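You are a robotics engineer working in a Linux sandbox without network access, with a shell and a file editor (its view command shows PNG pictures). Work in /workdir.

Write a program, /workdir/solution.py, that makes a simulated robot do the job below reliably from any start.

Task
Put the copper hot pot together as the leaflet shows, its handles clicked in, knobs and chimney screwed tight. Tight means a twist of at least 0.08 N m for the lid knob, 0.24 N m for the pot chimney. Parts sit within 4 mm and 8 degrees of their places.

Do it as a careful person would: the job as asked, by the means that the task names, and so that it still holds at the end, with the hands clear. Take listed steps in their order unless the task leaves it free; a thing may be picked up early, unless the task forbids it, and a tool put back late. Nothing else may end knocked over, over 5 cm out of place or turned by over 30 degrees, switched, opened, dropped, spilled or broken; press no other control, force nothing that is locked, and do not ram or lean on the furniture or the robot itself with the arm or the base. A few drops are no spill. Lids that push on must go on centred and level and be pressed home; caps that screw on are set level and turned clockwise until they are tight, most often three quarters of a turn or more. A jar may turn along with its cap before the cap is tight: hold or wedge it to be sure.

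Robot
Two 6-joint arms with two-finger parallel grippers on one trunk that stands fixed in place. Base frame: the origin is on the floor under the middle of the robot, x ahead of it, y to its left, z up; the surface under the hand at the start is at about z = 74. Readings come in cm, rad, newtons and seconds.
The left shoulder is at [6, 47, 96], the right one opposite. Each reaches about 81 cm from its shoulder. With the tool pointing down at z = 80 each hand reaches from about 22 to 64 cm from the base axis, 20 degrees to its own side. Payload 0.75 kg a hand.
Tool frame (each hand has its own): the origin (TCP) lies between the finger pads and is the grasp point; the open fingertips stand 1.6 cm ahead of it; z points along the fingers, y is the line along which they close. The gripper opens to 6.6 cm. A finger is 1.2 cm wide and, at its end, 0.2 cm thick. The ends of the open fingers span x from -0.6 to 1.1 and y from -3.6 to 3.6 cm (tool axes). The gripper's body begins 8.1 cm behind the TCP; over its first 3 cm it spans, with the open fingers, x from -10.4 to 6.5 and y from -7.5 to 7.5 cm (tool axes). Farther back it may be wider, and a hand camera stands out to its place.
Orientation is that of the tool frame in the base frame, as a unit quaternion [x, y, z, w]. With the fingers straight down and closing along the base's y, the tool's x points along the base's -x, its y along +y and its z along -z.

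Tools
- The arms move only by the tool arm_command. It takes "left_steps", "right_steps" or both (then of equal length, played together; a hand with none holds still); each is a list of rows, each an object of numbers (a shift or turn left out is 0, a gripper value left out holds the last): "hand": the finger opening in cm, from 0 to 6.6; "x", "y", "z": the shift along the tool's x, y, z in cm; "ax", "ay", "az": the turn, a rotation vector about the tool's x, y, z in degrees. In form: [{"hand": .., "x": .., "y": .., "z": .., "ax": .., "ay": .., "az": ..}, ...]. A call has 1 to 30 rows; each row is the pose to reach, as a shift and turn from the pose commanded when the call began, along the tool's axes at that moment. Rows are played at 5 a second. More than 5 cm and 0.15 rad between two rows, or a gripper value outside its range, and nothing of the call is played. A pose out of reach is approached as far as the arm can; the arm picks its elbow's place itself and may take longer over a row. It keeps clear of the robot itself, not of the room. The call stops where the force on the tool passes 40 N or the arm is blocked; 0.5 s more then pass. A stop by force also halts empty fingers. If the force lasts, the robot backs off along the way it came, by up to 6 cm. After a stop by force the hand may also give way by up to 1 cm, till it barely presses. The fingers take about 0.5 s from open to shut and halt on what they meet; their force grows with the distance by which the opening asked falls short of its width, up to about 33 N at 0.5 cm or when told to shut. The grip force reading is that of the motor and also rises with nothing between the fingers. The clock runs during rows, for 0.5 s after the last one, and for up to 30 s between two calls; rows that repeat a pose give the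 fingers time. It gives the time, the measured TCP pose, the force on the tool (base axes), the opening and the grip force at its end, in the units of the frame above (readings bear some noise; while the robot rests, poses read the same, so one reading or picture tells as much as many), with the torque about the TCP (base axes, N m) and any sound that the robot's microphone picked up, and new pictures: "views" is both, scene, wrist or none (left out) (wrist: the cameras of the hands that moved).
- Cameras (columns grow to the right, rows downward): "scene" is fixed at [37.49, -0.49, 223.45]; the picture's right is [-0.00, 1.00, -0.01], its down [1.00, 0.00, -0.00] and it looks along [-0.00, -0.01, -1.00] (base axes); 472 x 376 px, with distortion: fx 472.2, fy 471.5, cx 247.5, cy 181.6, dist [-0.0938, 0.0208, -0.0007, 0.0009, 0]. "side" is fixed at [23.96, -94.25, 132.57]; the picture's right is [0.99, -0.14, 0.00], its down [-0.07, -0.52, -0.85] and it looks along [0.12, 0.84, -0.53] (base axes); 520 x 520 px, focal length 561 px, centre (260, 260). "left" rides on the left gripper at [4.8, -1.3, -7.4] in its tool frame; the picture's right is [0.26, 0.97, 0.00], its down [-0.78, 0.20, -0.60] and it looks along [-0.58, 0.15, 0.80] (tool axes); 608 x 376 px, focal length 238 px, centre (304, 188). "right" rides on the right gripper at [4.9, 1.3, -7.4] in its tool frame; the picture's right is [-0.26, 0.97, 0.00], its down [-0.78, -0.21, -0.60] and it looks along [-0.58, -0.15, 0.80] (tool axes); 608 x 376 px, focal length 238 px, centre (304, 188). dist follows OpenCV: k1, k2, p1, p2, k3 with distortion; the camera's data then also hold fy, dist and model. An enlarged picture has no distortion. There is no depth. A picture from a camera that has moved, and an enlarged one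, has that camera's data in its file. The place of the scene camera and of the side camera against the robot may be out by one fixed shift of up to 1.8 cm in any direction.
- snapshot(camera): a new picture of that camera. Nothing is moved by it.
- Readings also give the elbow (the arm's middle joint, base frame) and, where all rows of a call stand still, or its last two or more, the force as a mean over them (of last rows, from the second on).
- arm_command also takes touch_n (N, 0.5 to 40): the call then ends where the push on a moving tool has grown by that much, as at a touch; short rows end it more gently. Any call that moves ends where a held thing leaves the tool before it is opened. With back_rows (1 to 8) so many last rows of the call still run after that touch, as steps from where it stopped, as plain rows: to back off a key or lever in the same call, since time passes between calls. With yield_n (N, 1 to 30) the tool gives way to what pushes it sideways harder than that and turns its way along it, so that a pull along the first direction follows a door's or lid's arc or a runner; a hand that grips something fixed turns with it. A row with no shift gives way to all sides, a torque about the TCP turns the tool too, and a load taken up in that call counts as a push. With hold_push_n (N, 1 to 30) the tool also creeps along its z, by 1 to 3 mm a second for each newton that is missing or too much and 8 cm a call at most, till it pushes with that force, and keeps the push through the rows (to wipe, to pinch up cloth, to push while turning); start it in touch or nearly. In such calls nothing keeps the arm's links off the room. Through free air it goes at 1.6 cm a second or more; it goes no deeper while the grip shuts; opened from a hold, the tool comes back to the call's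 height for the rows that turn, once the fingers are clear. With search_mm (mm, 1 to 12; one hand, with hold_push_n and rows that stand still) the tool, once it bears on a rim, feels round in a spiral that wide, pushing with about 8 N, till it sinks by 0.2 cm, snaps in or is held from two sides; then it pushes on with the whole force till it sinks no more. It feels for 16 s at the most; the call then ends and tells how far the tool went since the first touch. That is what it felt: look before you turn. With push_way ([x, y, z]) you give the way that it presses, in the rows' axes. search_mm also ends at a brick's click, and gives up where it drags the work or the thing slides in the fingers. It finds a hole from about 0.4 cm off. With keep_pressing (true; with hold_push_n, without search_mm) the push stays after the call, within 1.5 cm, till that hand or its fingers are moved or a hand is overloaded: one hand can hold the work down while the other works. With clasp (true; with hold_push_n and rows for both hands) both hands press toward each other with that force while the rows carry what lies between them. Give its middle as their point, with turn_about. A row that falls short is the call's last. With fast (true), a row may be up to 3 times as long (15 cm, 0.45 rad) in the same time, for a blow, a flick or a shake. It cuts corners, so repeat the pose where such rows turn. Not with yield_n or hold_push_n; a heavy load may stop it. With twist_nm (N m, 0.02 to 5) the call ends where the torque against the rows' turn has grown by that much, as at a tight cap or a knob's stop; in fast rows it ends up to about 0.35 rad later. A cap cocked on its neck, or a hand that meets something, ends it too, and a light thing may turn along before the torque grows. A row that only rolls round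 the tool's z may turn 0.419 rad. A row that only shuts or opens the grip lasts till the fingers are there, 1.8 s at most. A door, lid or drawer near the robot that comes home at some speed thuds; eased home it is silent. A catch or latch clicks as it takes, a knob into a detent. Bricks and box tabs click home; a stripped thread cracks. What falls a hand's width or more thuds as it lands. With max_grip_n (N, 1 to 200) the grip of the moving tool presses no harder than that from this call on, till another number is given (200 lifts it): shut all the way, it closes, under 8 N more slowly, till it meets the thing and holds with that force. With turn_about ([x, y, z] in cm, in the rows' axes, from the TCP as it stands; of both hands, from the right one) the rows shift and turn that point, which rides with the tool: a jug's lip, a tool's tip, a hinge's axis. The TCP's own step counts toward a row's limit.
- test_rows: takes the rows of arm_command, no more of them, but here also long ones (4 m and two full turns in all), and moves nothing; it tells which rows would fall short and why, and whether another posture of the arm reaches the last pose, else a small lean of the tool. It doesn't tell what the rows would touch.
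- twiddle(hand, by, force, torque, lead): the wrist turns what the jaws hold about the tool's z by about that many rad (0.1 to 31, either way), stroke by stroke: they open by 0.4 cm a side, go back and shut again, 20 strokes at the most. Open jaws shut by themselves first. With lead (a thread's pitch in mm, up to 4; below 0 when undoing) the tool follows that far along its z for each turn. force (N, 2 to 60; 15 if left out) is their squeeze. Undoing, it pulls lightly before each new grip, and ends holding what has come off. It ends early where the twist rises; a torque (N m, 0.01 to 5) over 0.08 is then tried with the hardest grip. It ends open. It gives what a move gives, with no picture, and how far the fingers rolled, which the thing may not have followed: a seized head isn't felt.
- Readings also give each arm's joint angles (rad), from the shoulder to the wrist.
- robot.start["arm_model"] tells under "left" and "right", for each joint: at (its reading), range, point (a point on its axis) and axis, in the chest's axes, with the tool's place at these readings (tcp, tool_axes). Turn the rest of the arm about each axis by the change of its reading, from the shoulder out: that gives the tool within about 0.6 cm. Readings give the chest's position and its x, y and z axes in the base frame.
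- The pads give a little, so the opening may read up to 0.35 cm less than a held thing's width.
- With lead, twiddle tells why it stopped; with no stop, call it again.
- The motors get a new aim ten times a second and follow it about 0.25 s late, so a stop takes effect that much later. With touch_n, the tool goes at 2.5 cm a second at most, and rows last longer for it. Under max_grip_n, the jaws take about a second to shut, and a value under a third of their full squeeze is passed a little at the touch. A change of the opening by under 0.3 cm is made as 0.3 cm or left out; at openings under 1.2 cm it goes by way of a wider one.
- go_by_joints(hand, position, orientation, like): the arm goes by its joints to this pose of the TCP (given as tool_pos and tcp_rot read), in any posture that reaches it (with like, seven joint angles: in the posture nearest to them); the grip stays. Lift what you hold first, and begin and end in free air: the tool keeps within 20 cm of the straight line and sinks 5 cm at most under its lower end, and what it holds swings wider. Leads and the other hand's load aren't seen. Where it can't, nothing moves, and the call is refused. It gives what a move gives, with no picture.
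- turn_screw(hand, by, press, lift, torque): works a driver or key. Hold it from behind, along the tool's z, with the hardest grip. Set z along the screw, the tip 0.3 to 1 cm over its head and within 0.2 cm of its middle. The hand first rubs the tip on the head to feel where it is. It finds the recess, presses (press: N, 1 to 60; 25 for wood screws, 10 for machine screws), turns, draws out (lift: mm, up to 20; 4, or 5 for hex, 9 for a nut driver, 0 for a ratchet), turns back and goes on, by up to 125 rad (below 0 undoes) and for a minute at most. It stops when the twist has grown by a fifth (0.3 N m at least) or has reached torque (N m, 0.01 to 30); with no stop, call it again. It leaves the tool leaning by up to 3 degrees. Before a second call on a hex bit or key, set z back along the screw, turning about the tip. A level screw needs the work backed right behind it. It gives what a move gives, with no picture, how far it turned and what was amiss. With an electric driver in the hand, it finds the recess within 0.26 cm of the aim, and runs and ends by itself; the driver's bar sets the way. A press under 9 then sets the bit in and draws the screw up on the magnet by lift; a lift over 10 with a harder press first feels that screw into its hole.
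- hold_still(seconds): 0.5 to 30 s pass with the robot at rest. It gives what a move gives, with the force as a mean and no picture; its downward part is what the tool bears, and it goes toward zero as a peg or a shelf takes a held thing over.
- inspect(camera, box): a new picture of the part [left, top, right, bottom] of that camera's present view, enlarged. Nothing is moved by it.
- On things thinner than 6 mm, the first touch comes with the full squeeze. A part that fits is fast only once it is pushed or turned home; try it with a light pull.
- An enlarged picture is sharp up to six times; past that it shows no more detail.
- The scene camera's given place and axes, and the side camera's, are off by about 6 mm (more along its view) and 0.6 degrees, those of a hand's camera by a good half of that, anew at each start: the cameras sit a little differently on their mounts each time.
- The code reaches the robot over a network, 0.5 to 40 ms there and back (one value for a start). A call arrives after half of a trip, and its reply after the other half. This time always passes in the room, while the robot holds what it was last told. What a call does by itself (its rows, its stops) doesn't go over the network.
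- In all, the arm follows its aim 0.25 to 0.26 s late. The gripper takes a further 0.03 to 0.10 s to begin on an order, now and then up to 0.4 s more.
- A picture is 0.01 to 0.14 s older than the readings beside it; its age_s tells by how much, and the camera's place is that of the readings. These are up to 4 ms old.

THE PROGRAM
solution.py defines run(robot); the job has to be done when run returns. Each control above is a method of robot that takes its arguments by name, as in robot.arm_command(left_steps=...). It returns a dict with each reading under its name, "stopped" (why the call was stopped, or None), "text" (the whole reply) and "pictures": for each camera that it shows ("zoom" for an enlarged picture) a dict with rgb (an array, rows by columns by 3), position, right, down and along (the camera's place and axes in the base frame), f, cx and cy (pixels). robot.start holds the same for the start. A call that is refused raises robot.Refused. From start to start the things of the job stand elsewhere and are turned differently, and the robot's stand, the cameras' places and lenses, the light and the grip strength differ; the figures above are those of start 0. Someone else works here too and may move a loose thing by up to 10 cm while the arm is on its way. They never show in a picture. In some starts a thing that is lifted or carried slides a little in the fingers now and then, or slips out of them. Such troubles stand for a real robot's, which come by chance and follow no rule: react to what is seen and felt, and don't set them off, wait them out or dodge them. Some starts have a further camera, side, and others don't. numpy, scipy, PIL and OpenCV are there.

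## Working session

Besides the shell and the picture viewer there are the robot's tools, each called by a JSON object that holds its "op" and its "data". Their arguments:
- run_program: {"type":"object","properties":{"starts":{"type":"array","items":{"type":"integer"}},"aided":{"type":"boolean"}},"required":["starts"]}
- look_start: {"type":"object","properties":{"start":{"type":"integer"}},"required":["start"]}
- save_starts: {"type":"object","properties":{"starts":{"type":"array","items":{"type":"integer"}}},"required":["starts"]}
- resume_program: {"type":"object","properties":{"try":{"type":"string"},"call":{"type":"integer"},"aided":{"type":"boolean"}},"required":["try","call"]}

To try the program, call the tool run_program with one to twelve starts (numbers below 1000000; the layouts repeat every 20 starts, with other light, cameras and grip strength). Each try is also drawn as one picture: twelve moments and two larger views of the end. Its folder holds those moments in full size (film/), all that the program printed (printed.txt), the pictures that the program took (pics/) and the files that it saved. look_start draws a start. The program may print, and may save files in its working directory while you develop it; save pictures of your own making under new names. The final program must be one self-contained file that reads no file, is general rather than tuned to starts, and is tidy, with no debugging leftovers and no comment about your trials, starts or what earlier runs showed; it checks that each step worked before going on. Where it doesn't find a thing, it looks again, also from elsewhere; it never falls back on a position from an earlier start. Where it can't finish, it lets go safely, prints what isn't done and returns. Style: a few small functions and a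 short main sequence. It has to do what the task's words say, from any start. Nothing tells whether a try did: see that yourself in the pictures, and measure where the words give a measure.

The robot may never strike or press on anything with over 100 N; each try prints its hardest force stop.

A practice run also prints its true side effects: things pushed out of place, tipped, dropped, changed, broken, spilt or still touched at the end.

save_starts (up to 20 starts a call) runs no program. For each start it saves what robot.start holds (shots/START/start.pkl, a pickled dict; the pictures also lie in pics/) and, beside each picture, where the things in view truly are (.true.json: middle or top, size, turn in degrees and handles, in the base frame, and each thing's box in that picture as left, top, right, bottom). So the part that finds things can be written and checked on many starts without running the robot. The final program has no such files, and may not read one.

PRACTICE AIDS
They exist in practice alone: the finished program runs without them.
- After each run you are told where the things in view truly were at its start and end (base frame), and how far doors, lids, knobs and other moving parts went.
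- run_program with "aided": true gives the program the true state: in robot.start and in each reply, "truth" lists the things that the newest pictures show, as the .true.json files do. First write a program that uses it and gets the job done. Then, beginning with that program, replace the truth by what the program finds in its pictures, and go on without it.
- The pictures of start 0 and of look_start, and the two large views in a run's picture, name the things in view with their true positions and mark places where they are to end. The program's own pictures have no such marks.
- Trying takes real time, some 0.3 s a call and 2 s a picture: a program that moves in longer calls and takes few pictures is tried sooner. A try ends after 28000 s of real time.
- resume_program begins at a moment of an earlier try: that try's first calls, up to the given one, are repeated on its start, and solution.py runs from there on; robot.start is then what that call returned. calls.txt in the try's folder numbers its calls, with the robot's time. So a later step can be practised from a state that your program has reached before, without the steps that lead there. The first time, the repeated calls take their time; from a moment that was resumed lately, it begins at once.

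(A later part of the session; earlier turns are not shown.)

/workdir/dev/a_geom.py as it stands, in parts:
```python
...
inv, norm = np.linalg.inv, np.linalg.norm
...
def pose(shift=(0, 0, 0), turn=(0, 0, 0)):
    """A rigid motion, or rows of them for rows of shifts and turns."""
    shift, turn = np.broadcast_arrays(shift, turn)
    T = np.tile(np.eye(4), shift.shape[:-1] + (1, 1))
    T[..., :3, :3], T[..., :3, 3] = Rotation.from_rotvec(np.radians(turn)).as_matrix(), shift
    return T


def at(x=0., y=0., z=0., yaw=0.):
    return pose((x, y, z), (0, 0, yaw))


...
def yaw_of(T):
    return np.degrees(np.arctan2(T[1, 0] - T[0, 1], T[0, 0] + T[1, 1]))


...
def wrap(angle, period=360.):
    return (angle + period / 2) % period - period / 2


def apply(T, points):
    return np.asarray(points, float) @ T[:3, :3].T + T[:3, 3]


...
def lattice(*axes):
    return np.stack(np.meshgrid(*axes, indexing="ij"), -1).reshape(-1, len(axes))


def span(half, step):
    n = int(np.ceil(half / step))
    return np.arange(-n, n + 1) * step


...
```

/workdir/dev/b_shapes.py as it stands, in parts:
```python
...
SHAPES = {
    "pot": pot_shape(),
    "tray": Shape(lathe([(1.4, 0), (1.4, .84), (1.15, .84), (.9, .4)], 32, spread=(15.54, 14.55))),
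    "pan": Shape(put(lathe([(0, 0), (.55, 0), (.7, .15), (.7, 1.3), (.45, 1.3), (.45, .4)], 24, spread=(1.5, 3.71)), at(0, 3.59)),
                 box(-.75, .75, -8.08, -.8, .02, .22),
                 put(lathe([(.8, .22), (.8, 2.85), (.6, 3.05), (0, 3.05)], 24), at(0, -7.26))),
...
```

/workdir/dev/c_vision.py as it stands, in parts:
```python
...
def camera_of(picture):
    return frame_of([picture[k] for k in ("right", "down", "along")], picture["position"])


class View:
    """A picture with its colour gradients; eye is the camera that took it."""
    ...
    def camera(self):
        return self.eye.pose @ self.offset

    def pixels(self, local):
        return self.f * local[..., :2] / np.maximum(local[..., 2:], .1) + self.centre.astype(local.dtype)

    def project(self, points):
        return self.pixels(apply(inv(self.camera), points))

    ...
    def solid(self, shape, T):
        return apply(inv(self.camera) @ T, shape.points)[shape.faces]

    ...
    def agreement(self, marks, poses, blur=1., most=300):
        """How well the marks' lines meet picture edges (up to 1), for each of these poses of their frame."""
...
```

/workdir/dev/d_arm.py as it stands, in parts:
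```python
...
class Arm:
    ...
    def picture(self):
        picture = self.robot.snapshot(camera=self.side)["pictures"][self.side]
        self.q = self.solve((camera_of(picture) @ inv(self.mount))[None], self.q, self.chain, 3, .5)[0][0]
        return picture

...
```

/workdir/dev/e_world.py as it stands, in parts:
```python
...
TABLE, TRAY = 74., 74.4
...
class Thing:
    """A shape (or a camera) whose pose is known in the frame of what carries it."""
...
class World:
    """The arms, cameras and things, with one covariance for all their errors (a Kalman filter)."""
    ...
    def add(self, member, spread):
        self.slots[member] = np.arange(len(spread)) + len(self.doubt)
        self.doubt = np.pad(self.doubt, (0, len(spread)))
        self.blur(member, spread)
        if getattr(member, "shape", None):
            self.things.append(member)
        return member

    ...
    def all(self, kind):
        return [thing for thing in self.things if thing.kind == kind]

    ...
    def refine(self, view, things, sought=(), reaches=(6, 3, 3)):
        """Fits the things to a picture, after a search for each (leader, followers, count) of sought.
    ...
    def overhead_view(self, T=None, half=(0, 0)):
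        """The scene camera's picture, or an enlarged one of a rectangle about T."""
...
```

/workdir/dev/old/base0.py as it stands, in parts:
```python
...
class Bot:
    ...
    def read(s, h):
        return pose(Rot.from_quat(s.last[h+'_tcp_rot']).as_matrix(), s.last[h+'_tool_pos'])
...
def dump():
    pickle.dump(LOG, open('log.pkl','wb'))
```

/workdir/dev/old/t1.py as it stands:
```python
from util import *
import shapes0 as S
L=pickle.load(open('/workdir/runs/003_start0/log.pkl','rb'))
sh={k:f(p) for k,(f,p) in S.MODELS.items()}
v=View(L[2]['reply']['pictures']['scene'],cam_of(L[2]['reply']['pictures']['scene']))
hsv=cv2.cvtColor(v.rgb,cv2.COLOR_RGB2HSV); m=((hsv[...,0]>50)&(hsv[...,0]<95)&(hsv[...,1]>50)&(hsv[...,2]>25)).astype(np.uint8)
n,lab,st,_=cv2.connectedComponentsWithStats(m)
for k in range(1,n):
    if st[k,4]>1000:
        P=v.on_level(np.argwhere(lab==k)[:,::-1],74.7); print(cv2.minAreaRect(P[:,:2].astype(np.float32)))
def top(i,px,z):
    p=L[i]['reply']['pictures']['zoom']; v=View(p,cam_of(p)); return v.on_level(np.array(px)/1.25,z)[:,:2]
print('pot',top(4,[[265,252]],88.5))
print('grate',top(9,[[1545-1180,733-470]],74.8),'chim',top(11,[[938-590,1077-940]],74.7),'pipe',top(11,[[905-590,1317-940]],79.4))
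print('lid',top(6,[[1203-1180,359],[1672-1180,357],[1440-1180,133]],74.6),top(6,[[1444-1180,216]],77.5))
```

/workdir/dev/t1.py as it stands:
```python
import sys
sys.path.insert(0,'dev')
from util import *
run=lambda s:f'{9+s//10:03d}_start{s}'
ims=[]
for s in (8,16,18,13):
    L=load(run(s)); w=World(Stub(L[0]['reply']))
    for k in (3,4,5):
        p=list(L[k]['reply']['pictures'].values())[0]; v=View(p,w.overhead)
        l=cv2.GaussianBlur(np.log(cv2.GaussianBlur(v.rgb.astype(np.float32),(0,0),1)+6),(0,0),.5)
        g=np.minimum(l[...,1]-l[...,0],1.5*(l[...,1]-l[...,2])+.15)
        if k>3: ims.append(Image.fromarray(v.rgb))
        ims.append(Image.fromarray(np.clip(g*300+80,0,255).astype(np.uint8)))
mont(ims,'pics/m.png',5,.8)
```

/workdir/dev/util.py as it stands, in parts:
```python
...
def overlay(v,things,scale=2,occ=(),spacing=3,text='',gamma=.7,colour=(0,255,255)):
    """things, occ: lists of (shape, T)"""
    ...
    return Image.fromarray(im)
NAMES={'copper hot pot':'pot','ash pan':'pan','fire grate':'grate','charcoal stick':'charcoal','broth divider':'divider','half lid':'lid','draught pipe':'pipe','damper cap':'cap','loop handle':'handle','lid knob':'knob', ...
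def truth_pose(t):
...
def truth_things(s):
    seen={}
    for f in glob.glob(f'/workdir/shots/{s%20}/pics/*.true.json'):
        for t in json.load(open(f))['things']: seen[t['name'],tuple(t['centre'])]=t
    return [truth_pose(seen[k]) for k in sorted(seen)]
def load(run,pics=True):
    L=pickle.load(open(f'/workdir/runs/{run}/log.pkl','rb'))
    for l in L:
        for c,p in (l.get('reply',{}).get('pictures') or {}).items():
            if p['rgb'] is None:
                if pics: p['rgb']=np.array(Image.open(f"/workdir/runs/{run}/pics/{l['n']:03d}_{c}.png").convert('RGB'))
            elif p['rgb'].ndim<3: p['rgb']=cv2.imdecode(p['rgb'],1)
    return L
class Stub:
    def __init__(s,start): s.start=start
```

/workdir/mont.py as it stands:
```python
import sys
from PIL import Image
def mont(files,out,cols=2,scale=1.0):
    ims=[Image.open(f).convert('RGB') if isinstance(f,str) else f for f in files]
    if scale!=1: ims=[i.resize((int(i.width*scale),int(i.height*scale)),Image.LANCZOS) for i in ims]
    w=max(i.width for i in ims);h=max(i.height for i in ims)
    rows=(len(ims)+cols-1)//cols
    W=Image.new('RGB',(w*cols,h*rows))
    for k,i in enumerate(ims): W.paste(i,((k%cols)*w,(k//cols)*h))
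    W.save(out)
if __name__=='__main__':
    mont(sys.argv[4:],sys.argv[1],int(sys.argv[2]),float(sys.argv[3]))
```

View /workdir/pics/m.png

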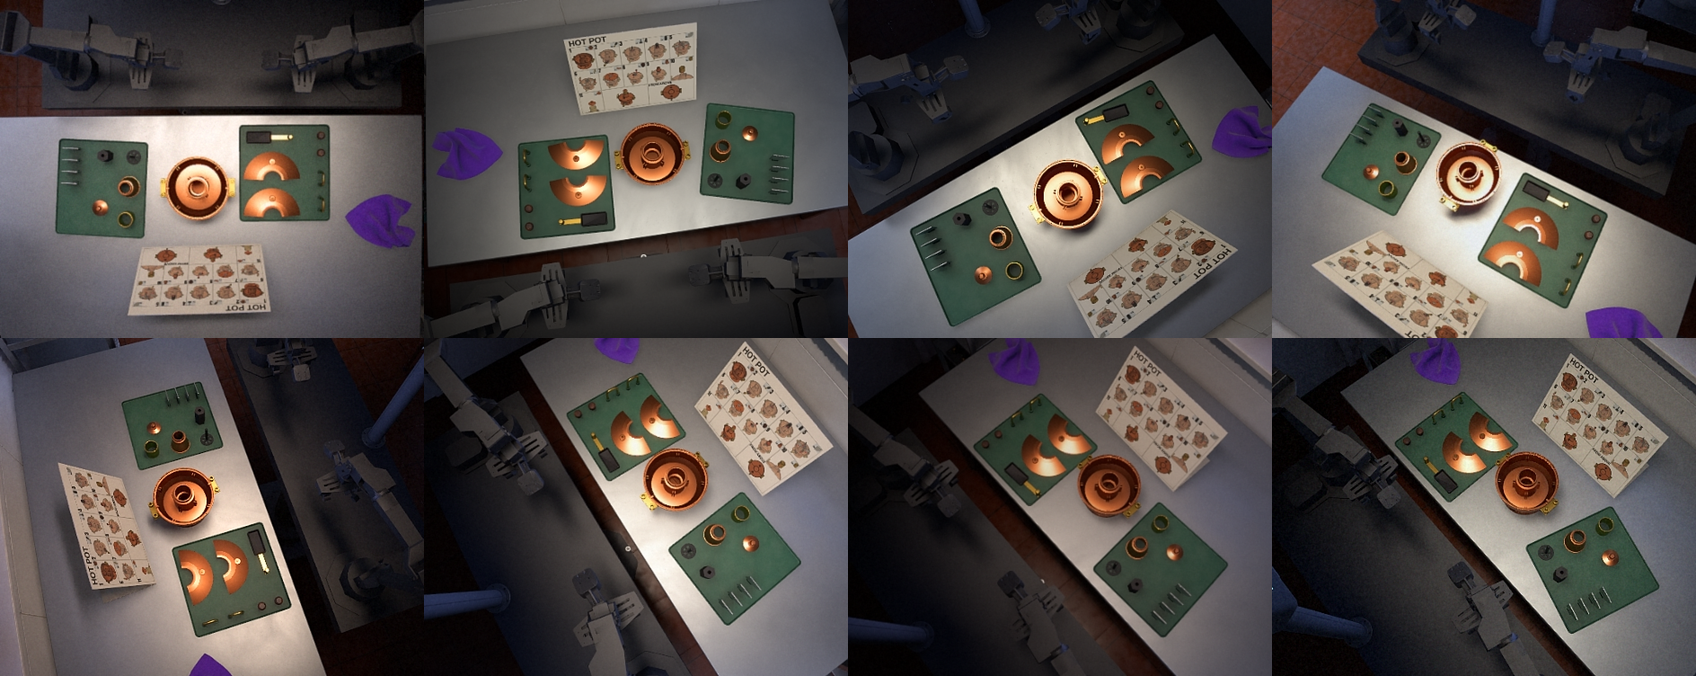

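```bash
cd /workdir; ls runs/009_start8/pics | grep png | tr '\n' ' '; cat runs/009_start8/calls.txt | tr '\n' ';'; python3 -c "
import pickle
L=pickle.load(open('runs/009_start8/log.pkl','rb')); print([(l['n'],l['name'][:4]) for l in L])"; df -h /workdir | tail -1
```

```text
000_left.png 000_right.png 000_scene.png 000_side.png 003_scene.png 004_zoom.png 005_zoom.png 006_zoom.png 008_right.png 011_right.png 013_right.png 017_left.png 019_left.png 022_left.png 026_right.png 030_left.png 1 1.7 s go_by_joints;2 3.4 s go_by_joints;3 3.4 s snapshot;4 3.4 s inspect;5 3.5 s inspect;6 3.5 s inspect;7 7.0 s arm_command;8 7.0 s snapshot;9 8.6 s arm_command;10 8.6 s snapshot;11 12.1 s arm_command;12 12.1 s snapshot;13 15.7 s arm_command;14 19.2 s arm_command;15 19.2 s snapshot;16 20.5 s arm_command;17 20.5 s snapshot;18 24.1 s arm_command;19 24.1 s snapshot;20 27.6 s arm_command;21 31.3 s arm_command;22 31.3 s snapshot;23 35.1 s arm_command;24 39.0 s arm_command;25 39.0 s snapshot;26 43.2 s arm_command;[(0, 'star'), (1, 'go_b'), (2, 'go_b'), (3, 'snap'), (4, 'insp'), (5, 'insp'), (6, 'insp'), (7, 'arm_'), (8, 'snap'), (9, 'arm_'), (10, 'snap'), (11, 'arm_'), (12, 'snap'), (13, 'arm_'), (14, 'arm_'), (15, 'snap'), (16, 'arm_'), (17, 'snap'), (18, 'arm_'), (19, 'snap'), (20, 'arm_'), (20, 'mark'), (21, 'arm_'), (22, 'snap'), (23, 'arm_'), (23, 'mark'), (24, 'arm_'), (25, 'snap'), (26, 'arm_')]
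/dev/vda        252G  2.1G   80G   3% /
```

```bash
cd /workdir; python3 - <<'E'
s=open('dev/util.py').read()
a=s.index('def load('); b=s.index('class Stub')
s=s[:a]+'''class Lazy(dict):
    def __getitem__(s,k):
        if k=='rgb' and s.get('rgb') is None: return np.array(Image.open(s['file']).convert('RGB'))
        return dict.__getitem__(s,k)
def load(run):
    L=pickle.load(open(f'/workdir/runs/{run}/log.pkl','rb'))
    files=sorted(glob.glob(f'/workdir/runs/{run}/pics/*.png'),key=lambda f:int(os.path.basename(f).split('_')[0]))
    need=[(l,c) for l in L[1:] for c in (l.get('reply',{}).get('pictures') or {})]
    later=files[len(files)-len(need):]
    for (l,c),f in zip(need,later):
        p=l['reply']['pictures'][c]=Lazy(l['reply']['pictures'][c],file=f)
        if p.get('rgb') is not None and p['rgb'].ndim<3: p['rgb']=cv2.imdecode(p['rgb'],1)
    P=L[0]['reply'].get('pictures') or {}
    for c in P: P[c]=Lazy(P[c],file=f'/workdir/runs/{run}/pics/000_{c}.png',rgb=None)
    return L
'''+s[b:]
open('dev/util.py','w').write(s)
E
python3 dev/t1.py
```

```text
(no output)
```

View /workdir/pics/m.png

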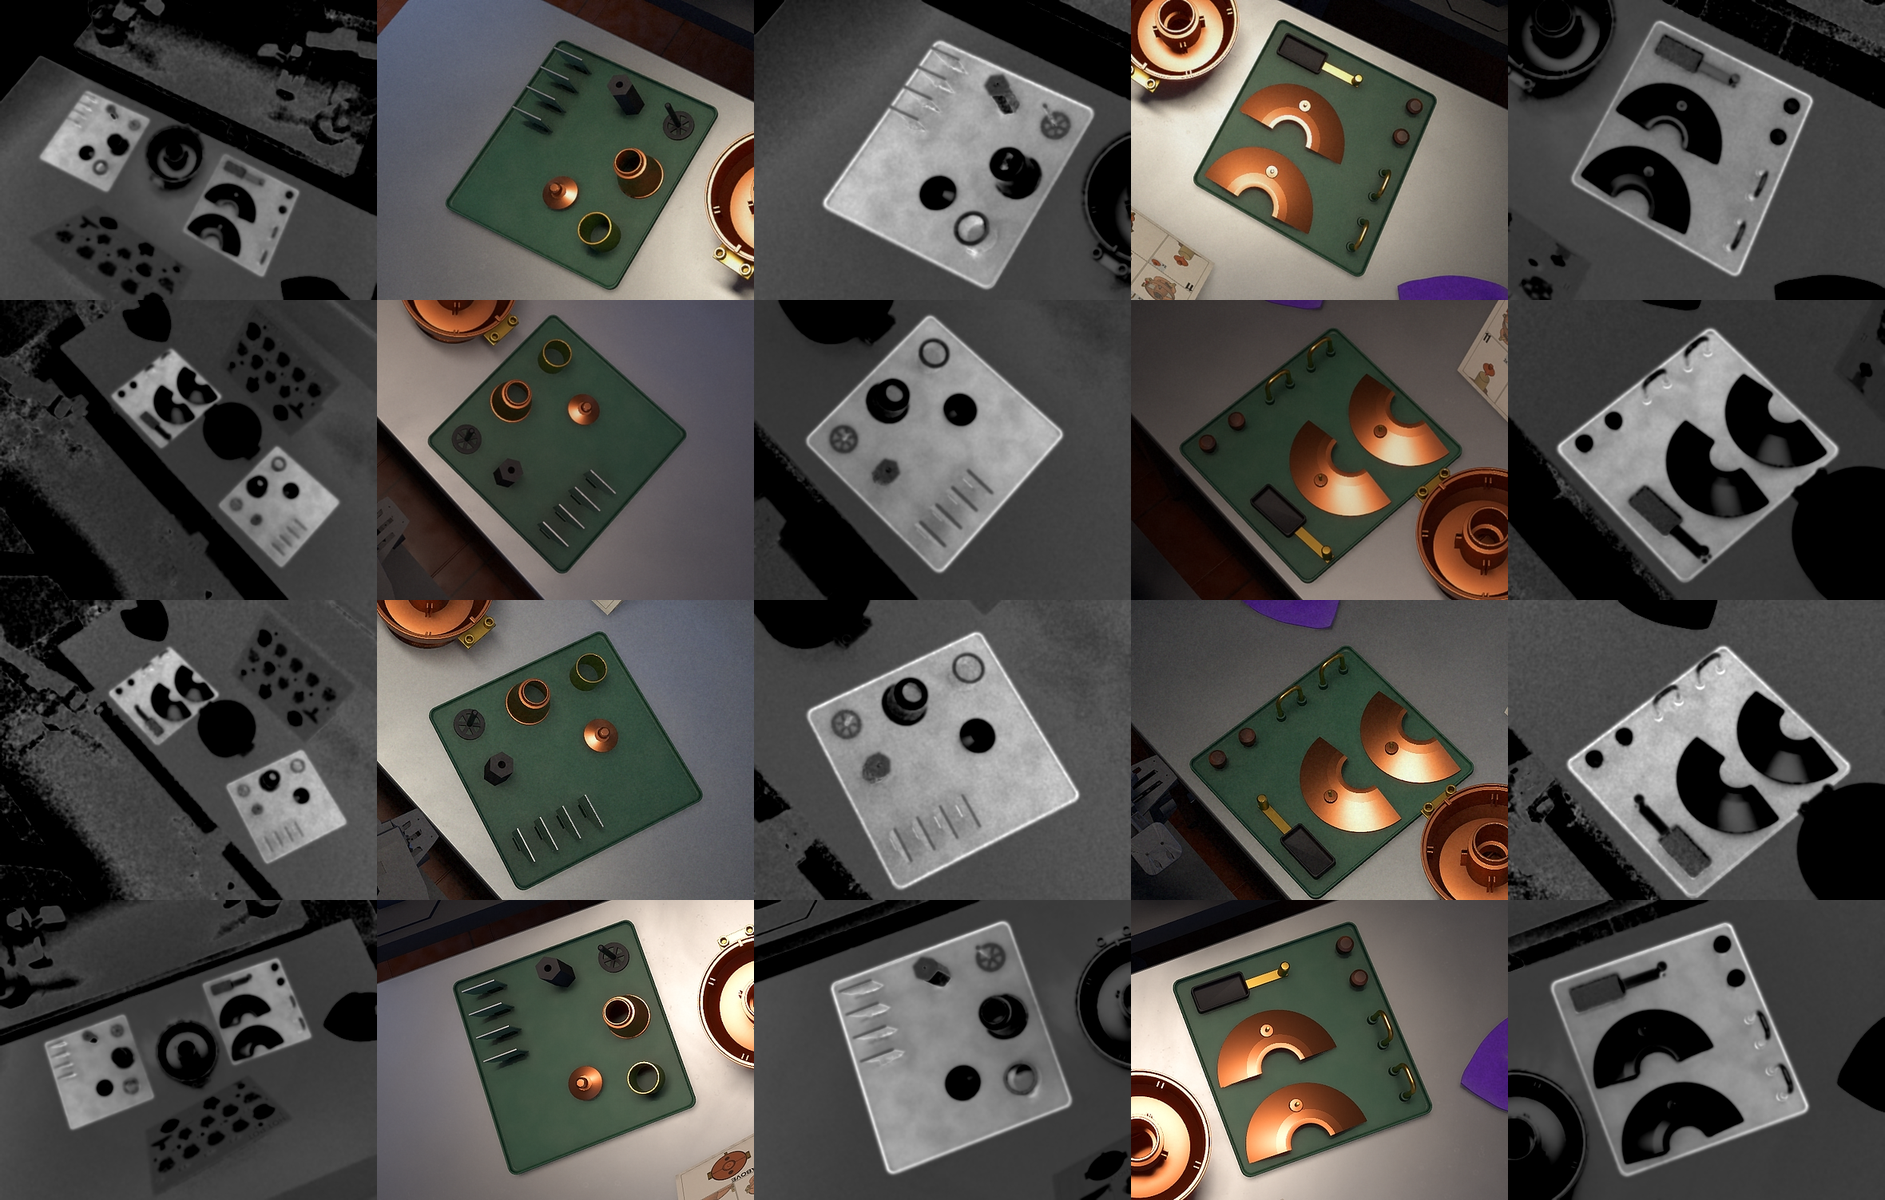

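```bash
cd /workdir; cat > dev/f_survey.py <<'E'


# ---------------------------------------------------------------- finding things with the scene camera

# kind: how many, the turn after which it looks the same, the turn between two tries, and its redness
KIT = {"lid": (2, 360, 10, 1), "pan": (1, 360, 8, 0), "chimney": (1, 1, 1, 1), "cap": (1, 1, 1, 1), "pipe": (1, 1, 1, 0),
       "grate": (1, 60, 20, -1), "charcoal": (1, 60, 15, -1), "divider": (4, 180, 12, -1), "handle": (2, 180, 15, 0),
       "knob": (2, 1, 1, 1)}


def flat(xy, yaw=0.):
    """A spread for something that stands on the table."""
    return [xy, xy, .03, .1, .1, yaw]


def colours(view):
    """Greenness and redness of each pixel."""
    red, green, blue = np.moveaxis(np.log(cv2.GaussianBlur(view.rgb.astype(np.float32), (0, 0), 1) + 6), 2, 0)
    return np.minimum(green - red, 1.5 * (green - blue) + .15), red - green


def on_level(view, pixels, z):
    rays = np.c_[(pixels - view.centre) / view.f, np.ones(len(pixels))] @ view.camera[:3, :3].T
    return view.camera[:3, 3] + rays * (z - view.camera[2, 3]) / rays[:, 2:]


def silhouette(view, shape, T):
    mask = np.zeros(view.rgb.shape[:2], np.uint8)
    for face in np.round(view.pixels(view.solid(shape, T)) * 4).astype(np.int32):
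        cv2.fillConvexPoly(mask, face, 1, shift=2)
    return mask


def candidates(view, kind, T, half, period, turn, count, step=.4):
    """The poses within a rectangle about T where a shape lies best on the picture's edges, with their scores."""
    shape, places, tries, scores = SHAPES[kind], apply(T, lattice(span(half[0], step), span(half[1], step), [0])), [], []
    blur = round(.8 * step * view.f / norm(view.camera[:3, 3] - T[:3, 3]) + .5)

    def marks_at(T):
        return view.outline(shape, T, [view.solid(shape, T)], 2.)

    for yaw in np.arange(0, period, turn):
        tries.append(pose(places, (0, 0, yaw)))
        scores.append(view.agreement(marks_at(at(*T[:3, 3], yaw)), tries[-1], blur, most=60))
    tries, scores, found = np.vstack(tries), np.concatenate(scores), []
    for _ in range(count):
        best = tries[scores.argmax()]
        scores[norm(tries[:, :2, 3] - best[:2, 3], axis=1) < 2] = -1
        for share in (1, .3):
            near = lattice(*[span(1.5 * step * share, .5 * step * share)] * 2, [0, ], [0], [0], span(turn * share, turn * share / 2))
            near = best @ pose(near[:, :3], near[:, 3:])
            score = view.agreement(marks_at(best), near, most=120)
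            best = near[score.argmax()]
        found.append((score.max(), best))
    return found


def find_trays(world, view):
    green = colours(view)[0]
    level = np.percentile(green, 96)
    mask = cv2.morphologyEx((green > .55 * level).astype(np.uint8), cv2.MORPH_OPEN, np.ones((2, 2)))
    mask = cv2.morphologyEx(mask, cv2.MORPH_CLOSE, np.ones((5, 5)))
    for outline in cv2.findContours(mask, cv2.RETR_EXTERNAL, cv2.CHAIN_APPROX_NONE)[0]:
        centre, sides, yaw = cv2.minAreaRect(on_level(view, outline[:, 0], TRAY)[:, :2].astype(np.float32))
        if 28 < min(sides) and max(sides) < 38 and centre[0] > 25:
            found = [candidates(view, "tray", at(*centre, TABLE), (1.5, 1.5), 180, 3, 1)[0]]
            tray = world.add(Thing("tray", found[0][1]), flat(5, 5))
            world.refine(view, [tray], reaches=(3, 2))
E
cat > dev/t2.py <<'E'
import sys
sys.path.insert(0,'dev')
from util import *
run=lambda s:f'{9+s//10:03d}_start{s}'
for s in map(int,sys.argv[1:]):
    L=load(run(s)); w=World(Stub(L[0]['reply'])); t0=time.time()
    whole=L[3]['reply']['pictures']['scene']; v=View(whole,w.overhead)
    find_trays(w,v); trays=sorted(w.all('tray'),key=lambda t:t.pose[1,3])
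    print(s,'trays',[np.r_[t.pose[:2,3],yaw_of(t.pose)].round(1) for t in trays],round(time.time()-t0,1))
    tt=truth_things(s)
    pot=candidates(v,'pot',at(45,-4,74),(20,20),1,1,2,.6); print('  pot',[(round(a,2),T[:2,3].round(1)) for a,T in pot],[T[:2,3] for n,T in tt if n=='pot'])
    out={}
    for tray,k in zip(trays,(4,5)):
        p=L[k]['reply']['pictures']['zoom']; z=View(p,w.overhead,inv(camera_of(whole))@camera_of(p))
        for kind,(n,period,turn,red) in KIT.items():
            for sc,T in candidates(z,kind,tray.pose@at(z=.4),(15.5,14.5),period,turn,n+3):
                near=min(tt,key=lambda a:norm(a[1][:2,3]-T[:2,3])); d=norm(near[1][:2,3]-T[:2,3])
                out.setdefault(kind,[]).append((round(float(sc),2),near[0][:3] if d<3 else '-'))
    for kind in out: print('  ',kind,' '.join(f'{a}{b}' for a,b in sorted(out[kind])[::-1][:KIT[kind][0]+3]),end=';')
    print(round(time.time()-t0,1))
E
python3 dev/t2.py 8 16 18 13 0
```

```text
8 trays [array([ 47.1, -30.1,   1.9]), array([46.2, 32.6, -1. ])] 0.6
  pot [(np.float32(0.47), array([41.1,  2.7])), (np.float32(0.34), array([43. ,  3.6]))] [array([40.1,  2.1])]
   lid 0.84lid 0.83lid 0.42- 0.4- 0.38-;   pan 0.77pan 0.58- 0.46pan 0.45-;   chimney 0.78- 0.48pip 0.37lid 0.32cha;   cap 0.77cap 0.63pip 0.55- 0.52pip;   pipe 0.81pip 0.57lid 0.5- 0.5-;   grate 0.5gra 0.39- 0.35pip 0.3cap;   charcoal 0.72cha 0.32- 0.31div 0.28lid;   divider 0.85- 0.85- 0.83- 0.83- 0.82- 0.82- 0.8-;   handle 0.65- 0.65- 0.64- 0.64- 0.63-;   knob 0.84kno 0.81kno 0.59- 0.57- 0.49pip;10.2
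16 trays [array([ 49.6, -32.9,   2.3]), array([47.7, 28. ,  0.6])] 0.4
  pot [(np.float32(0.57), array([53.7, -2.6])), (np.float32(0.6), array([53.4, -2.9]))] [array([54.5, -3. ])]
   lid 0.87lid 0.87lid 0.47lid 0.39pan 0.39-;   pan 0.75pan 0.59- 0.5- 0.48-;   chimney 0.91- 0.49pip 0.38gra 0.37-;   cap 0.84cap 0.61- 0.56pip 0.56cha;   pipe 0.86pip 0.73- 0.55gra 0.5cha;   grate 0.49gra 0.34pip 0.34cap 0.27cha;   charcoal 0.72cha 0.39- 0.34pip 0.28-;   divider 0.88- 0.87- 0.86- 0.86- 0.83- 0.83- 0.82-;   handle 0.71han 0.71- 0.67- 0.65han 0.65-;   knob 0.74kno 0.74kno 0.67- 0.63- 0.54pip;12.5
18 trays [array([ 46.9, -33.6, 163.7]), array([42.9, 30.3,  0.6])] 0.5
  pot [(np.float32(0.51), array([48.3,  0.1])), (np.float32(0.38), array([48.1, -1. ]))] [array([49.5,  2. ])]
   lid 0.79lid 0.79lid 0.37- 0.36- 0.33-;   pan 0.68pan 0.52- 0.49- 0.4div;   chimney 0.86- 0.39pip 0.33- 0.33-;   cap 0.81cap 0.52pip 0.51gra 0.51-;   pipe 0.82pip 0.63- 0.43- 0.42-;   grate 0.45gra 0.41- 0.33pip 0.26cap;   charcoal 0.71cha 0.36- 0.28cap 0.23-;   divider 0.82- 0.82- 0.82- 0.8- 0.8- 0.79- 0.6-;   handle 0.63han 0.62han 0.61- 0.52pip 0.52-;   knob 0.65- 0.63kno 0.57- 0.57- 0.48pip;14.9
13 trays [array([ 40.2, -30.4,   0.3]), array([39.7, 31.4, -1.1])] 0.5
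  pot [(np.float32(0.57), array([46.2,  1.7])), (np.float32(0.4), array([47.4,  1.8]))] [array([47.6,  2. ])]
   lid 0.88lid 0.86lid 0.49- 0.48- 0.46-;   pan 0.8pan 0.59- 0.44- 0.44-;   chimney 0.88- 0.64pip 0.52- 0.46-;   cap 0.87cap 0.79- 0.61pip 0.52gra;   pipe 0.83pip 0.72- 0.6pip 0.53lid;   grate 0.5gra 0.43- 0.42pip 0.34cap;   charcoal 0.78cha 0.45- 0.39lid 0.37-;   divider 0.87- 0.86- 0.81- 0.74- 0.72div 0.72- 0.71div;   handle 0.72- 0.71han 0.68- 0.57div 0.54-;   knob 0.83kno 0.81kno 0.63cap 0.62pip 0.62-;8.8
0 trays [array([ 46.1, -43.3, 177.4]), array([40.6, 20.5,  0.3])] 0.3
  pot [(np.float32(0.55), array([45.2, -9.3])), (np.float32(0.47), array([46.2, -9.1]))] [array([44.5, -8. ])]
   lid 0.89lid 0.87lid 0.42- 0.41- 0.41-;   pan 0.81pan 0.61- 0.46div 0.42han;   chimney 0.91- 0.49pip 0.38gra 0.34-;   cap 0.82cap 0.61- 0.6pip 0.53gra;   pipe 0.87pip 0.71- 0.51lid 0.46gra;   grate 0.56gra 0.5- 0.32pip 0.27lid;   charcoal 0.76cha 0.47- 0.38pip 0.36div;   divider 0.83- 0.8- 0.79div 0.79div 0.78div 0.74div 0.73-;   handle 0.74div 0.74div 0.72han 0.72han 0.7div;   knob 0.89kno 0.88kno 0.58pip 0.58cap 0.58-;9.3
```

```bash
cd /workdir; python3 - <<'E'
s=open('dev/f_survey.py').read()
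s=s[:s.index('def find_trays')]
s=s.replace('''# kind: how many, the turn after which it looks the same, the turn between two tries, and its redness
KIT = {"lid": (2, 360, 10, 1), "pan": (1, 360, 8, 0), "chimney": (1, 1, 1, 1), "cap": (1, 1, 1, 1), "pipe": (1, 1, 1, 0),
       "grate": (1, 60, 20, -1), "charcoal": (1, 60, 15, -1), "divider": (4, 180, 12, -1), "handle": (2, 180, 15, 0),
       "knob": (2, 1, 1, 1)}
''','''KIT = {"lid": 2, "pan": 1, "chimney": 1, "cap": 1, "pipe": 1, "charcoal": 1, "grate": 1, "knob": 2, "divider": 4, "handle": 2}
# The turn after which a thing looks the same from above, and the turn between two tries; the others are round.
TURNS = {"tray": (180, 3), "pot": (180, 6), "lid": (360, 10), "pan": (360, 8), "grate": (60, 20), "charcoal": (60, 15),
         "divider": (180, 12), "handle": (180, 15)}
WARMTH = {"lid": 1, "chimney": 1, "cap": 1, "pipe": 1, "handle": 1, "knob": .5, "charcoal": -1, "grate": -1, "divider": -1}
''')
s=s.replace('''    """Greenness and redness of each pixel."""''','''    """Greenness and warmth of each pixel."""''').replace(', red - green\n',', red - blue\n')
a=s.index('def candidates')
s=s[:a]+'''def erase(view, things):
    """Takes the edges that these things explain out of a picture."""
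    for thing in things:
        mask = cv2.dilate(silhouette(view, thing.shape, thing.pose), np.ones((5, 5))) > 0
        view.dx[mask] = view.dy[mask] = 0
    view.fields = {}


def candidates(view, kind, T, half, count=1, step=.4, turns=None):
    """The poses within a rectangle about T where a shape fits the picture best, with their scores."""
    shape, (period, turn) = SHAPES[kind], turns or TURNS.get(kind, (1e-3, 1e-3))
    places, tries, scores = apply(T, lattice(span(half[0], step), span(half[1], step), [0])), [], []
    blur = round(.8 * step * view.f / norm(view.camera[:3, 3] - T[:3, 3]) + .5)
    marks_at = lambda T: view.outline(shape, T, [view.solid(shape, T)], 2.)
    for yaw in np.arange(0, period, turn):
        tries.append(pose(places, (0, 0, yaw)))
        scores.append(view.agreement(marks_at(at(*T[:3, 3], yaw)), tries[-1], blur, 60 if len(places) > 200 else 400))
    tries, scores, found, warmth = np.vstack(tries), np.concatenate(scores), [], colours(view)[1]
    for _ in range(count):
        best = tries[scores.argmax()]
        scores[norm(tries[:, :2, 3] - best[:2, 3], axis=1) < 2] = -1
        for share in (1, .3):
            near = lattice(*[span(1.5 * step, .5 * step)] * 2, [0], [0], [0], span(turn, turn / 2)) * share
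            near, marks = best @ pose(near[:, :3], near[:, 3:]), marks_at(best)
            score = view.agreement(marks, near)
            best = near[score.argmax()]
        u, v = np.clip(view.project(apply(best, marks[:, 0])) + .5, 0, view.size - 1).astype(int).T
        warm = np.percentile(warmth[v, u], 70) - np.median(warmth) if len(marks) else 0
        found.append((score.max() + .1 * WARMTH.get(kind, 0) * np.clip((warm - .15) / .15, -1, 1), best))
    return found


def find_trays(world, view):
    green = colours(view)[0]
    mask = cv2.morphologyEx((green > .55 * np.percentile(green, 96)).astype(np.uint8), cv2.MORPH_OPEN, np.ones((2, 2)))
    mask = cv2.morphologyEx(mask, cv2.MORPH_CLOSE, np.ones((5, 5)))
    for outline in cv2.findContours(mask, cv2.RETR_EXTERNAL, cv2.CHAIN_APPROX_NONE)[0]:
        centre, sides, _ = cv2.minAreaRect(on_level(view, outline[:, 0], TRAY)[:, :2].astype(np.float32))
        if 28 < min(sides) and max(sides) < 38 and centre[0] > 25:
            world.add(Thing("tray", candidates(view, "tray", at(*centre, TABLE), (1.5, 1.5))[0][1]), flat(5, 5))


def find_front(world, view):
    """Where the table's front edge runs: the first long straight edge before the trays."""
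    trays = np.array([tray.pose[:2, 3] for tray in world.all("tray")])
    marks = np.array([[(0, y, 0), (0, y + .05, 0)] for y in np.linspace(trays[:, 1].min(), trays[:, 1].max(), 120)])
    tries = lattice(trays[:, 0].min() - np.arange(16, 26, .15), [0], [TABLE], [0], [0], span(3, .3))
    score = view.agreement(marks, pose(tries[:, :3], tries[:, 3:]))
    return tries[np.argmax(score > .9 * score.max()), 0]


def survey(world):
    """Finds the trays, the pot and the parts."""
    whole = world.overhead_view()
    find_trays(world, whole)
    trays = world.all("tray")
    views = [world.overhead_view(tray.pose, (18, 17)) for tray in trays]
    rough = candidates(whole, "pot", at(45, np.mean([tray.pose[1, 3] for tray in trays]), TABLE), (20, 20), 1, .6, (1, 1))[0][1]
    close = world.overhead_view(rough, (13, 13))
    world.pot = world.add(Thing("pot", candidates(close, "pot", rough, (2.4, 2.4))[0][1]), flat(5, 5))
    for view in [close] + views:
        world.refine(view, [world.pot] + trays, reaches=(4, 2))
    world.front = find_front(world, whole)
    plain = [copy.deepcopy(view, {id(view.eye): view.eye}) for view in views]
    for view in plain:
        erase(view, world.things)
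    for kind, count in KIT.items():
        found = [one for view, tray in zip(plain, trays)
                 for one in candidates(view, kind, tray.pose @ at(z=TRAY - TABLE), (15.5, 14.5), count + 2)]
        for score, T in sorted(found, key=lambda one: -one[0]):
            if score > .3 and len(world.all(kind)) < count and all(norm(T[:2, 3] - t.pose[:2, 3]) > 2.5 for t in world.all(kind)):
                world.add(Thing(kind, T), flat(4, 5)).score = score
        world.runner_up = getattr(world, "runner_up", {}); world.runner_up[kind] = sorted([f[0] for f in found])[::-1][count]
        for view in plain:
            erase(view, world.all(kind))
    for view in views:
        world.refine(view, world.things, reaches=(3, 2))
'''
open('dev/f_survey.py','w').write(s)
s=open('dev/a_geom.py').read(); open('dev/a_geom.py','w').write('import copy\n\n'+s)
E
cat > dev/t2.py <<'E'
import sys
sys.path.insert(0,'dev')
from util import *
run=lambda s:f'{9+s//10:03d}_start{s}'
def surveyed(s):
    L=load(run(s)); w=World(Stub(L[0]['reply']))
    whole=L[3]['reply']['pictures']['scene']
    def ov(T=None,half=None):
        if T is None: return View(whole,w.overhead)
        k=6 if half[0]<15 else 4 if T[1,3]<0 else 5
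        p=L[k]['reply']['pictures']['zoom']; return View(p,w.overhead,inv(camera_of(whole))@camera_of(p))
    w.overhead_view=ov; survey(w); del w.overhead_view; return w,L
if __name__=='__main__':
  for s in map(int,sys.argv[1:]):
    t0=time.time(); w,L=surveyed(s); tt=truth_things(s); E=[]; line=''
    for t in w.things:
        c=[T for n,T in tt if n==t.kind]
        if c:
            T=min(c,key=lambda T:norm(T[:2,3]-t.pose[:2,3])); P=TURNS.get(t.kind,(1e-3,))[0]
            E.append((t.kind,t.pose[:2,3],T[:2,3],wrap(yaw_of(t.pose)-yaw_of(T),P) if t.kind not in('grate','charcoal') else 0))
    A=np.array([np.r_[e[1],1] for e in E]); B=np.array([e[2] for e in E]); k=norm(A[:,:2]-B,axis=1)<5
    R=norm(A@np.linalg.lstsq(A[k],B[k],rcond=None)[0]-B,axis=1)
    bad=[(e[0],round(float(r),1),round(float(e[3]))) for e,r in zip(E,R) if r>.45 or abs(e[3])>4]
    low={k:(round(min([t.score for t in w.all(k)]+[9]),2),round(float(w.runner_up[k]),2)) for k in KIT}
    print(s,len(w.things),'front %.1f'%(w.front+np.median(B[:,0]-A[:,0])),bad,' '.join(f'{k} {a:.2f}/{b:.2f}' for k,(a,b) in low.items() if a-b<.2),'%.0fs'%(time.time()-t0),flush=True)
    w.robot=w.left.robot=w.right.robot=None; pickle.dump(w,open(f'/tmp/world{s}.pkl','wb'))
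E
(python3 dev/t2.py 0 1 2 3 4 5 6 7 8 9 > /tmp/a.txt 2>&1 &  python3 dev/t2.py 10 11 12 13 14 15 16 17 18 19 > /tmp/b.txt 2>&1; wait); cat /tmp/a.txt /tmp/b.txt
```

```text
0 19 front 20.1 [('divider', 0.2, -5)] pan 0.81/0.62 divider 0.84/0.75 26s
1 19 front 25.0 [] divider 0.72/0.70 23s
2 19 front 20.3 [] divider 0.77/0.64 22s
3 19 front 24.9 [('divider', 0.5, -2)] grate 0.47/0.27 knob 0.60/0.43 divider 0.75/0.69 handle 0.44/0.41 23s
4 19 front 20.0 [('divider', 0.1, -6), ('divider', 0.7, -3)] pan 0.80/0.62 cap 0.92/0.74 grate 0.49/0.34 divider 0.77/0.74 handle 0.60/0.49 21s
5 19 front 20.5 [] divider 0.78/0.78 22s
6 19 front 20.2 [] grate 0.44/0.28 divider 0.73/0.56 handle 0.49/0.46 16s
7 19 front 24.9 [('divider', 0.8, -4)] cap 0.94/0.74 divider 0.82/0.75 19s
8 19 front 24.9 [('divider', 0.1, -4), ('divider', 0.5, -2)] pan 0.78/0.61 cap 0.85/0.74 divider 0.69/0.66 22s
9 19 front 20.4 [('divider', 0.3, -5), ('divider', 1.0, -4)] divider 0.83/0.73 24s
10 19 front 25.3 [('cap', 0.5, 0), ('charcoal', 0.5, 0), ('divider', 0.7, -3), ('divider', 0.7, -6), ('divider', 0.7, -6), ('divider', 0.6, -4)] pan 0.79/0.70 cap 0.88/0.69 divider 0.74/0.69 23s
11 19 front 25.2 [('charcoal', 0.5, 0), ('divider', 0.5, -3), ('divider', 0.3, -8), ('divider', 0.5, -4)] pan 0.78/0.60 cap 0.88/0.72 divider 0.72/0.68 21s
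12 19 front 20.1 [('divider', 0.5, -5)] divider 0.82/0.69 handle 0.49/0.35 20s
13 19 front 20.1 [('handle', 24.4, 86)] divider 0.80/0.68 handle 0.52/0.45 22s
14 19 front 25.0 [] pan 0.79/0.60 divider 0.71/0.64 handle 0.46/0.35 22s
15 19 front 25.0 [] cap 0.90/0.71 divider 0.71/0.55 handle 0.33/0.23 22s
16 19 front 29.9 [('divider', 0.0, 5), ('divider', 0.1, 4), ('divider', 0.0, 4)] pan 0.74/0.58 divider 0.69/0.64 20s
17 19 front 24.8 [('divider', 0.3, 5), ('divider', 0.3, 5)] pan 0.76/0.63 divider 0.71/0.71 18s
18 19 front 25.0 [('divider', 0.5, 1), ('divider', 0.1, 5)] pan 0.68/0.55 divider 0.66/0.54 22s
19 19 front 25.2 [] divider 0.76/0.68 25s
```

```bash
cd /workdir; cat > dev/t3.py <<'E'
import sys
sys.path.insert(0,'dev')
from util import *
run=lambda s:f'{9+s//10:03d}_start{s}'
ims=[]
for s,k,kind in((13,5,'handle'),(15,5,'handle'),(3,5,'handle'),(10,4,'divider'),(11,4,'divider'),(5,4,'divider')):
    L=load(run(s)); w=pickle.load(open(f'/tmp/world{s}.pkl','rb')); whole=L[3]['reply']['pictures']['scene']
    p=L[k]['reply']['pictures']['zoom']; v=View(p,w.overhead,inv(camera_of(whole))@camera_of(p))
    c=v.project([w.all(kind)[0].pose[:3,3]*.5+.5*w.all(kind)[-1].pose[:3,3] if s!=13 else [47,44,76]])[0]*3
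    for th in([],[(t.shape,t.pose) for t in w.all(kind)]):
        ims.append(overlay(v,th,3,text=s).crop((c[0]-230,c[1]-200,c[0]+230,c[1]+200)))
mont(ims,'pics/m.png',4,.85)
E
python3 dev/t3.py
```

```text
(no output)
```

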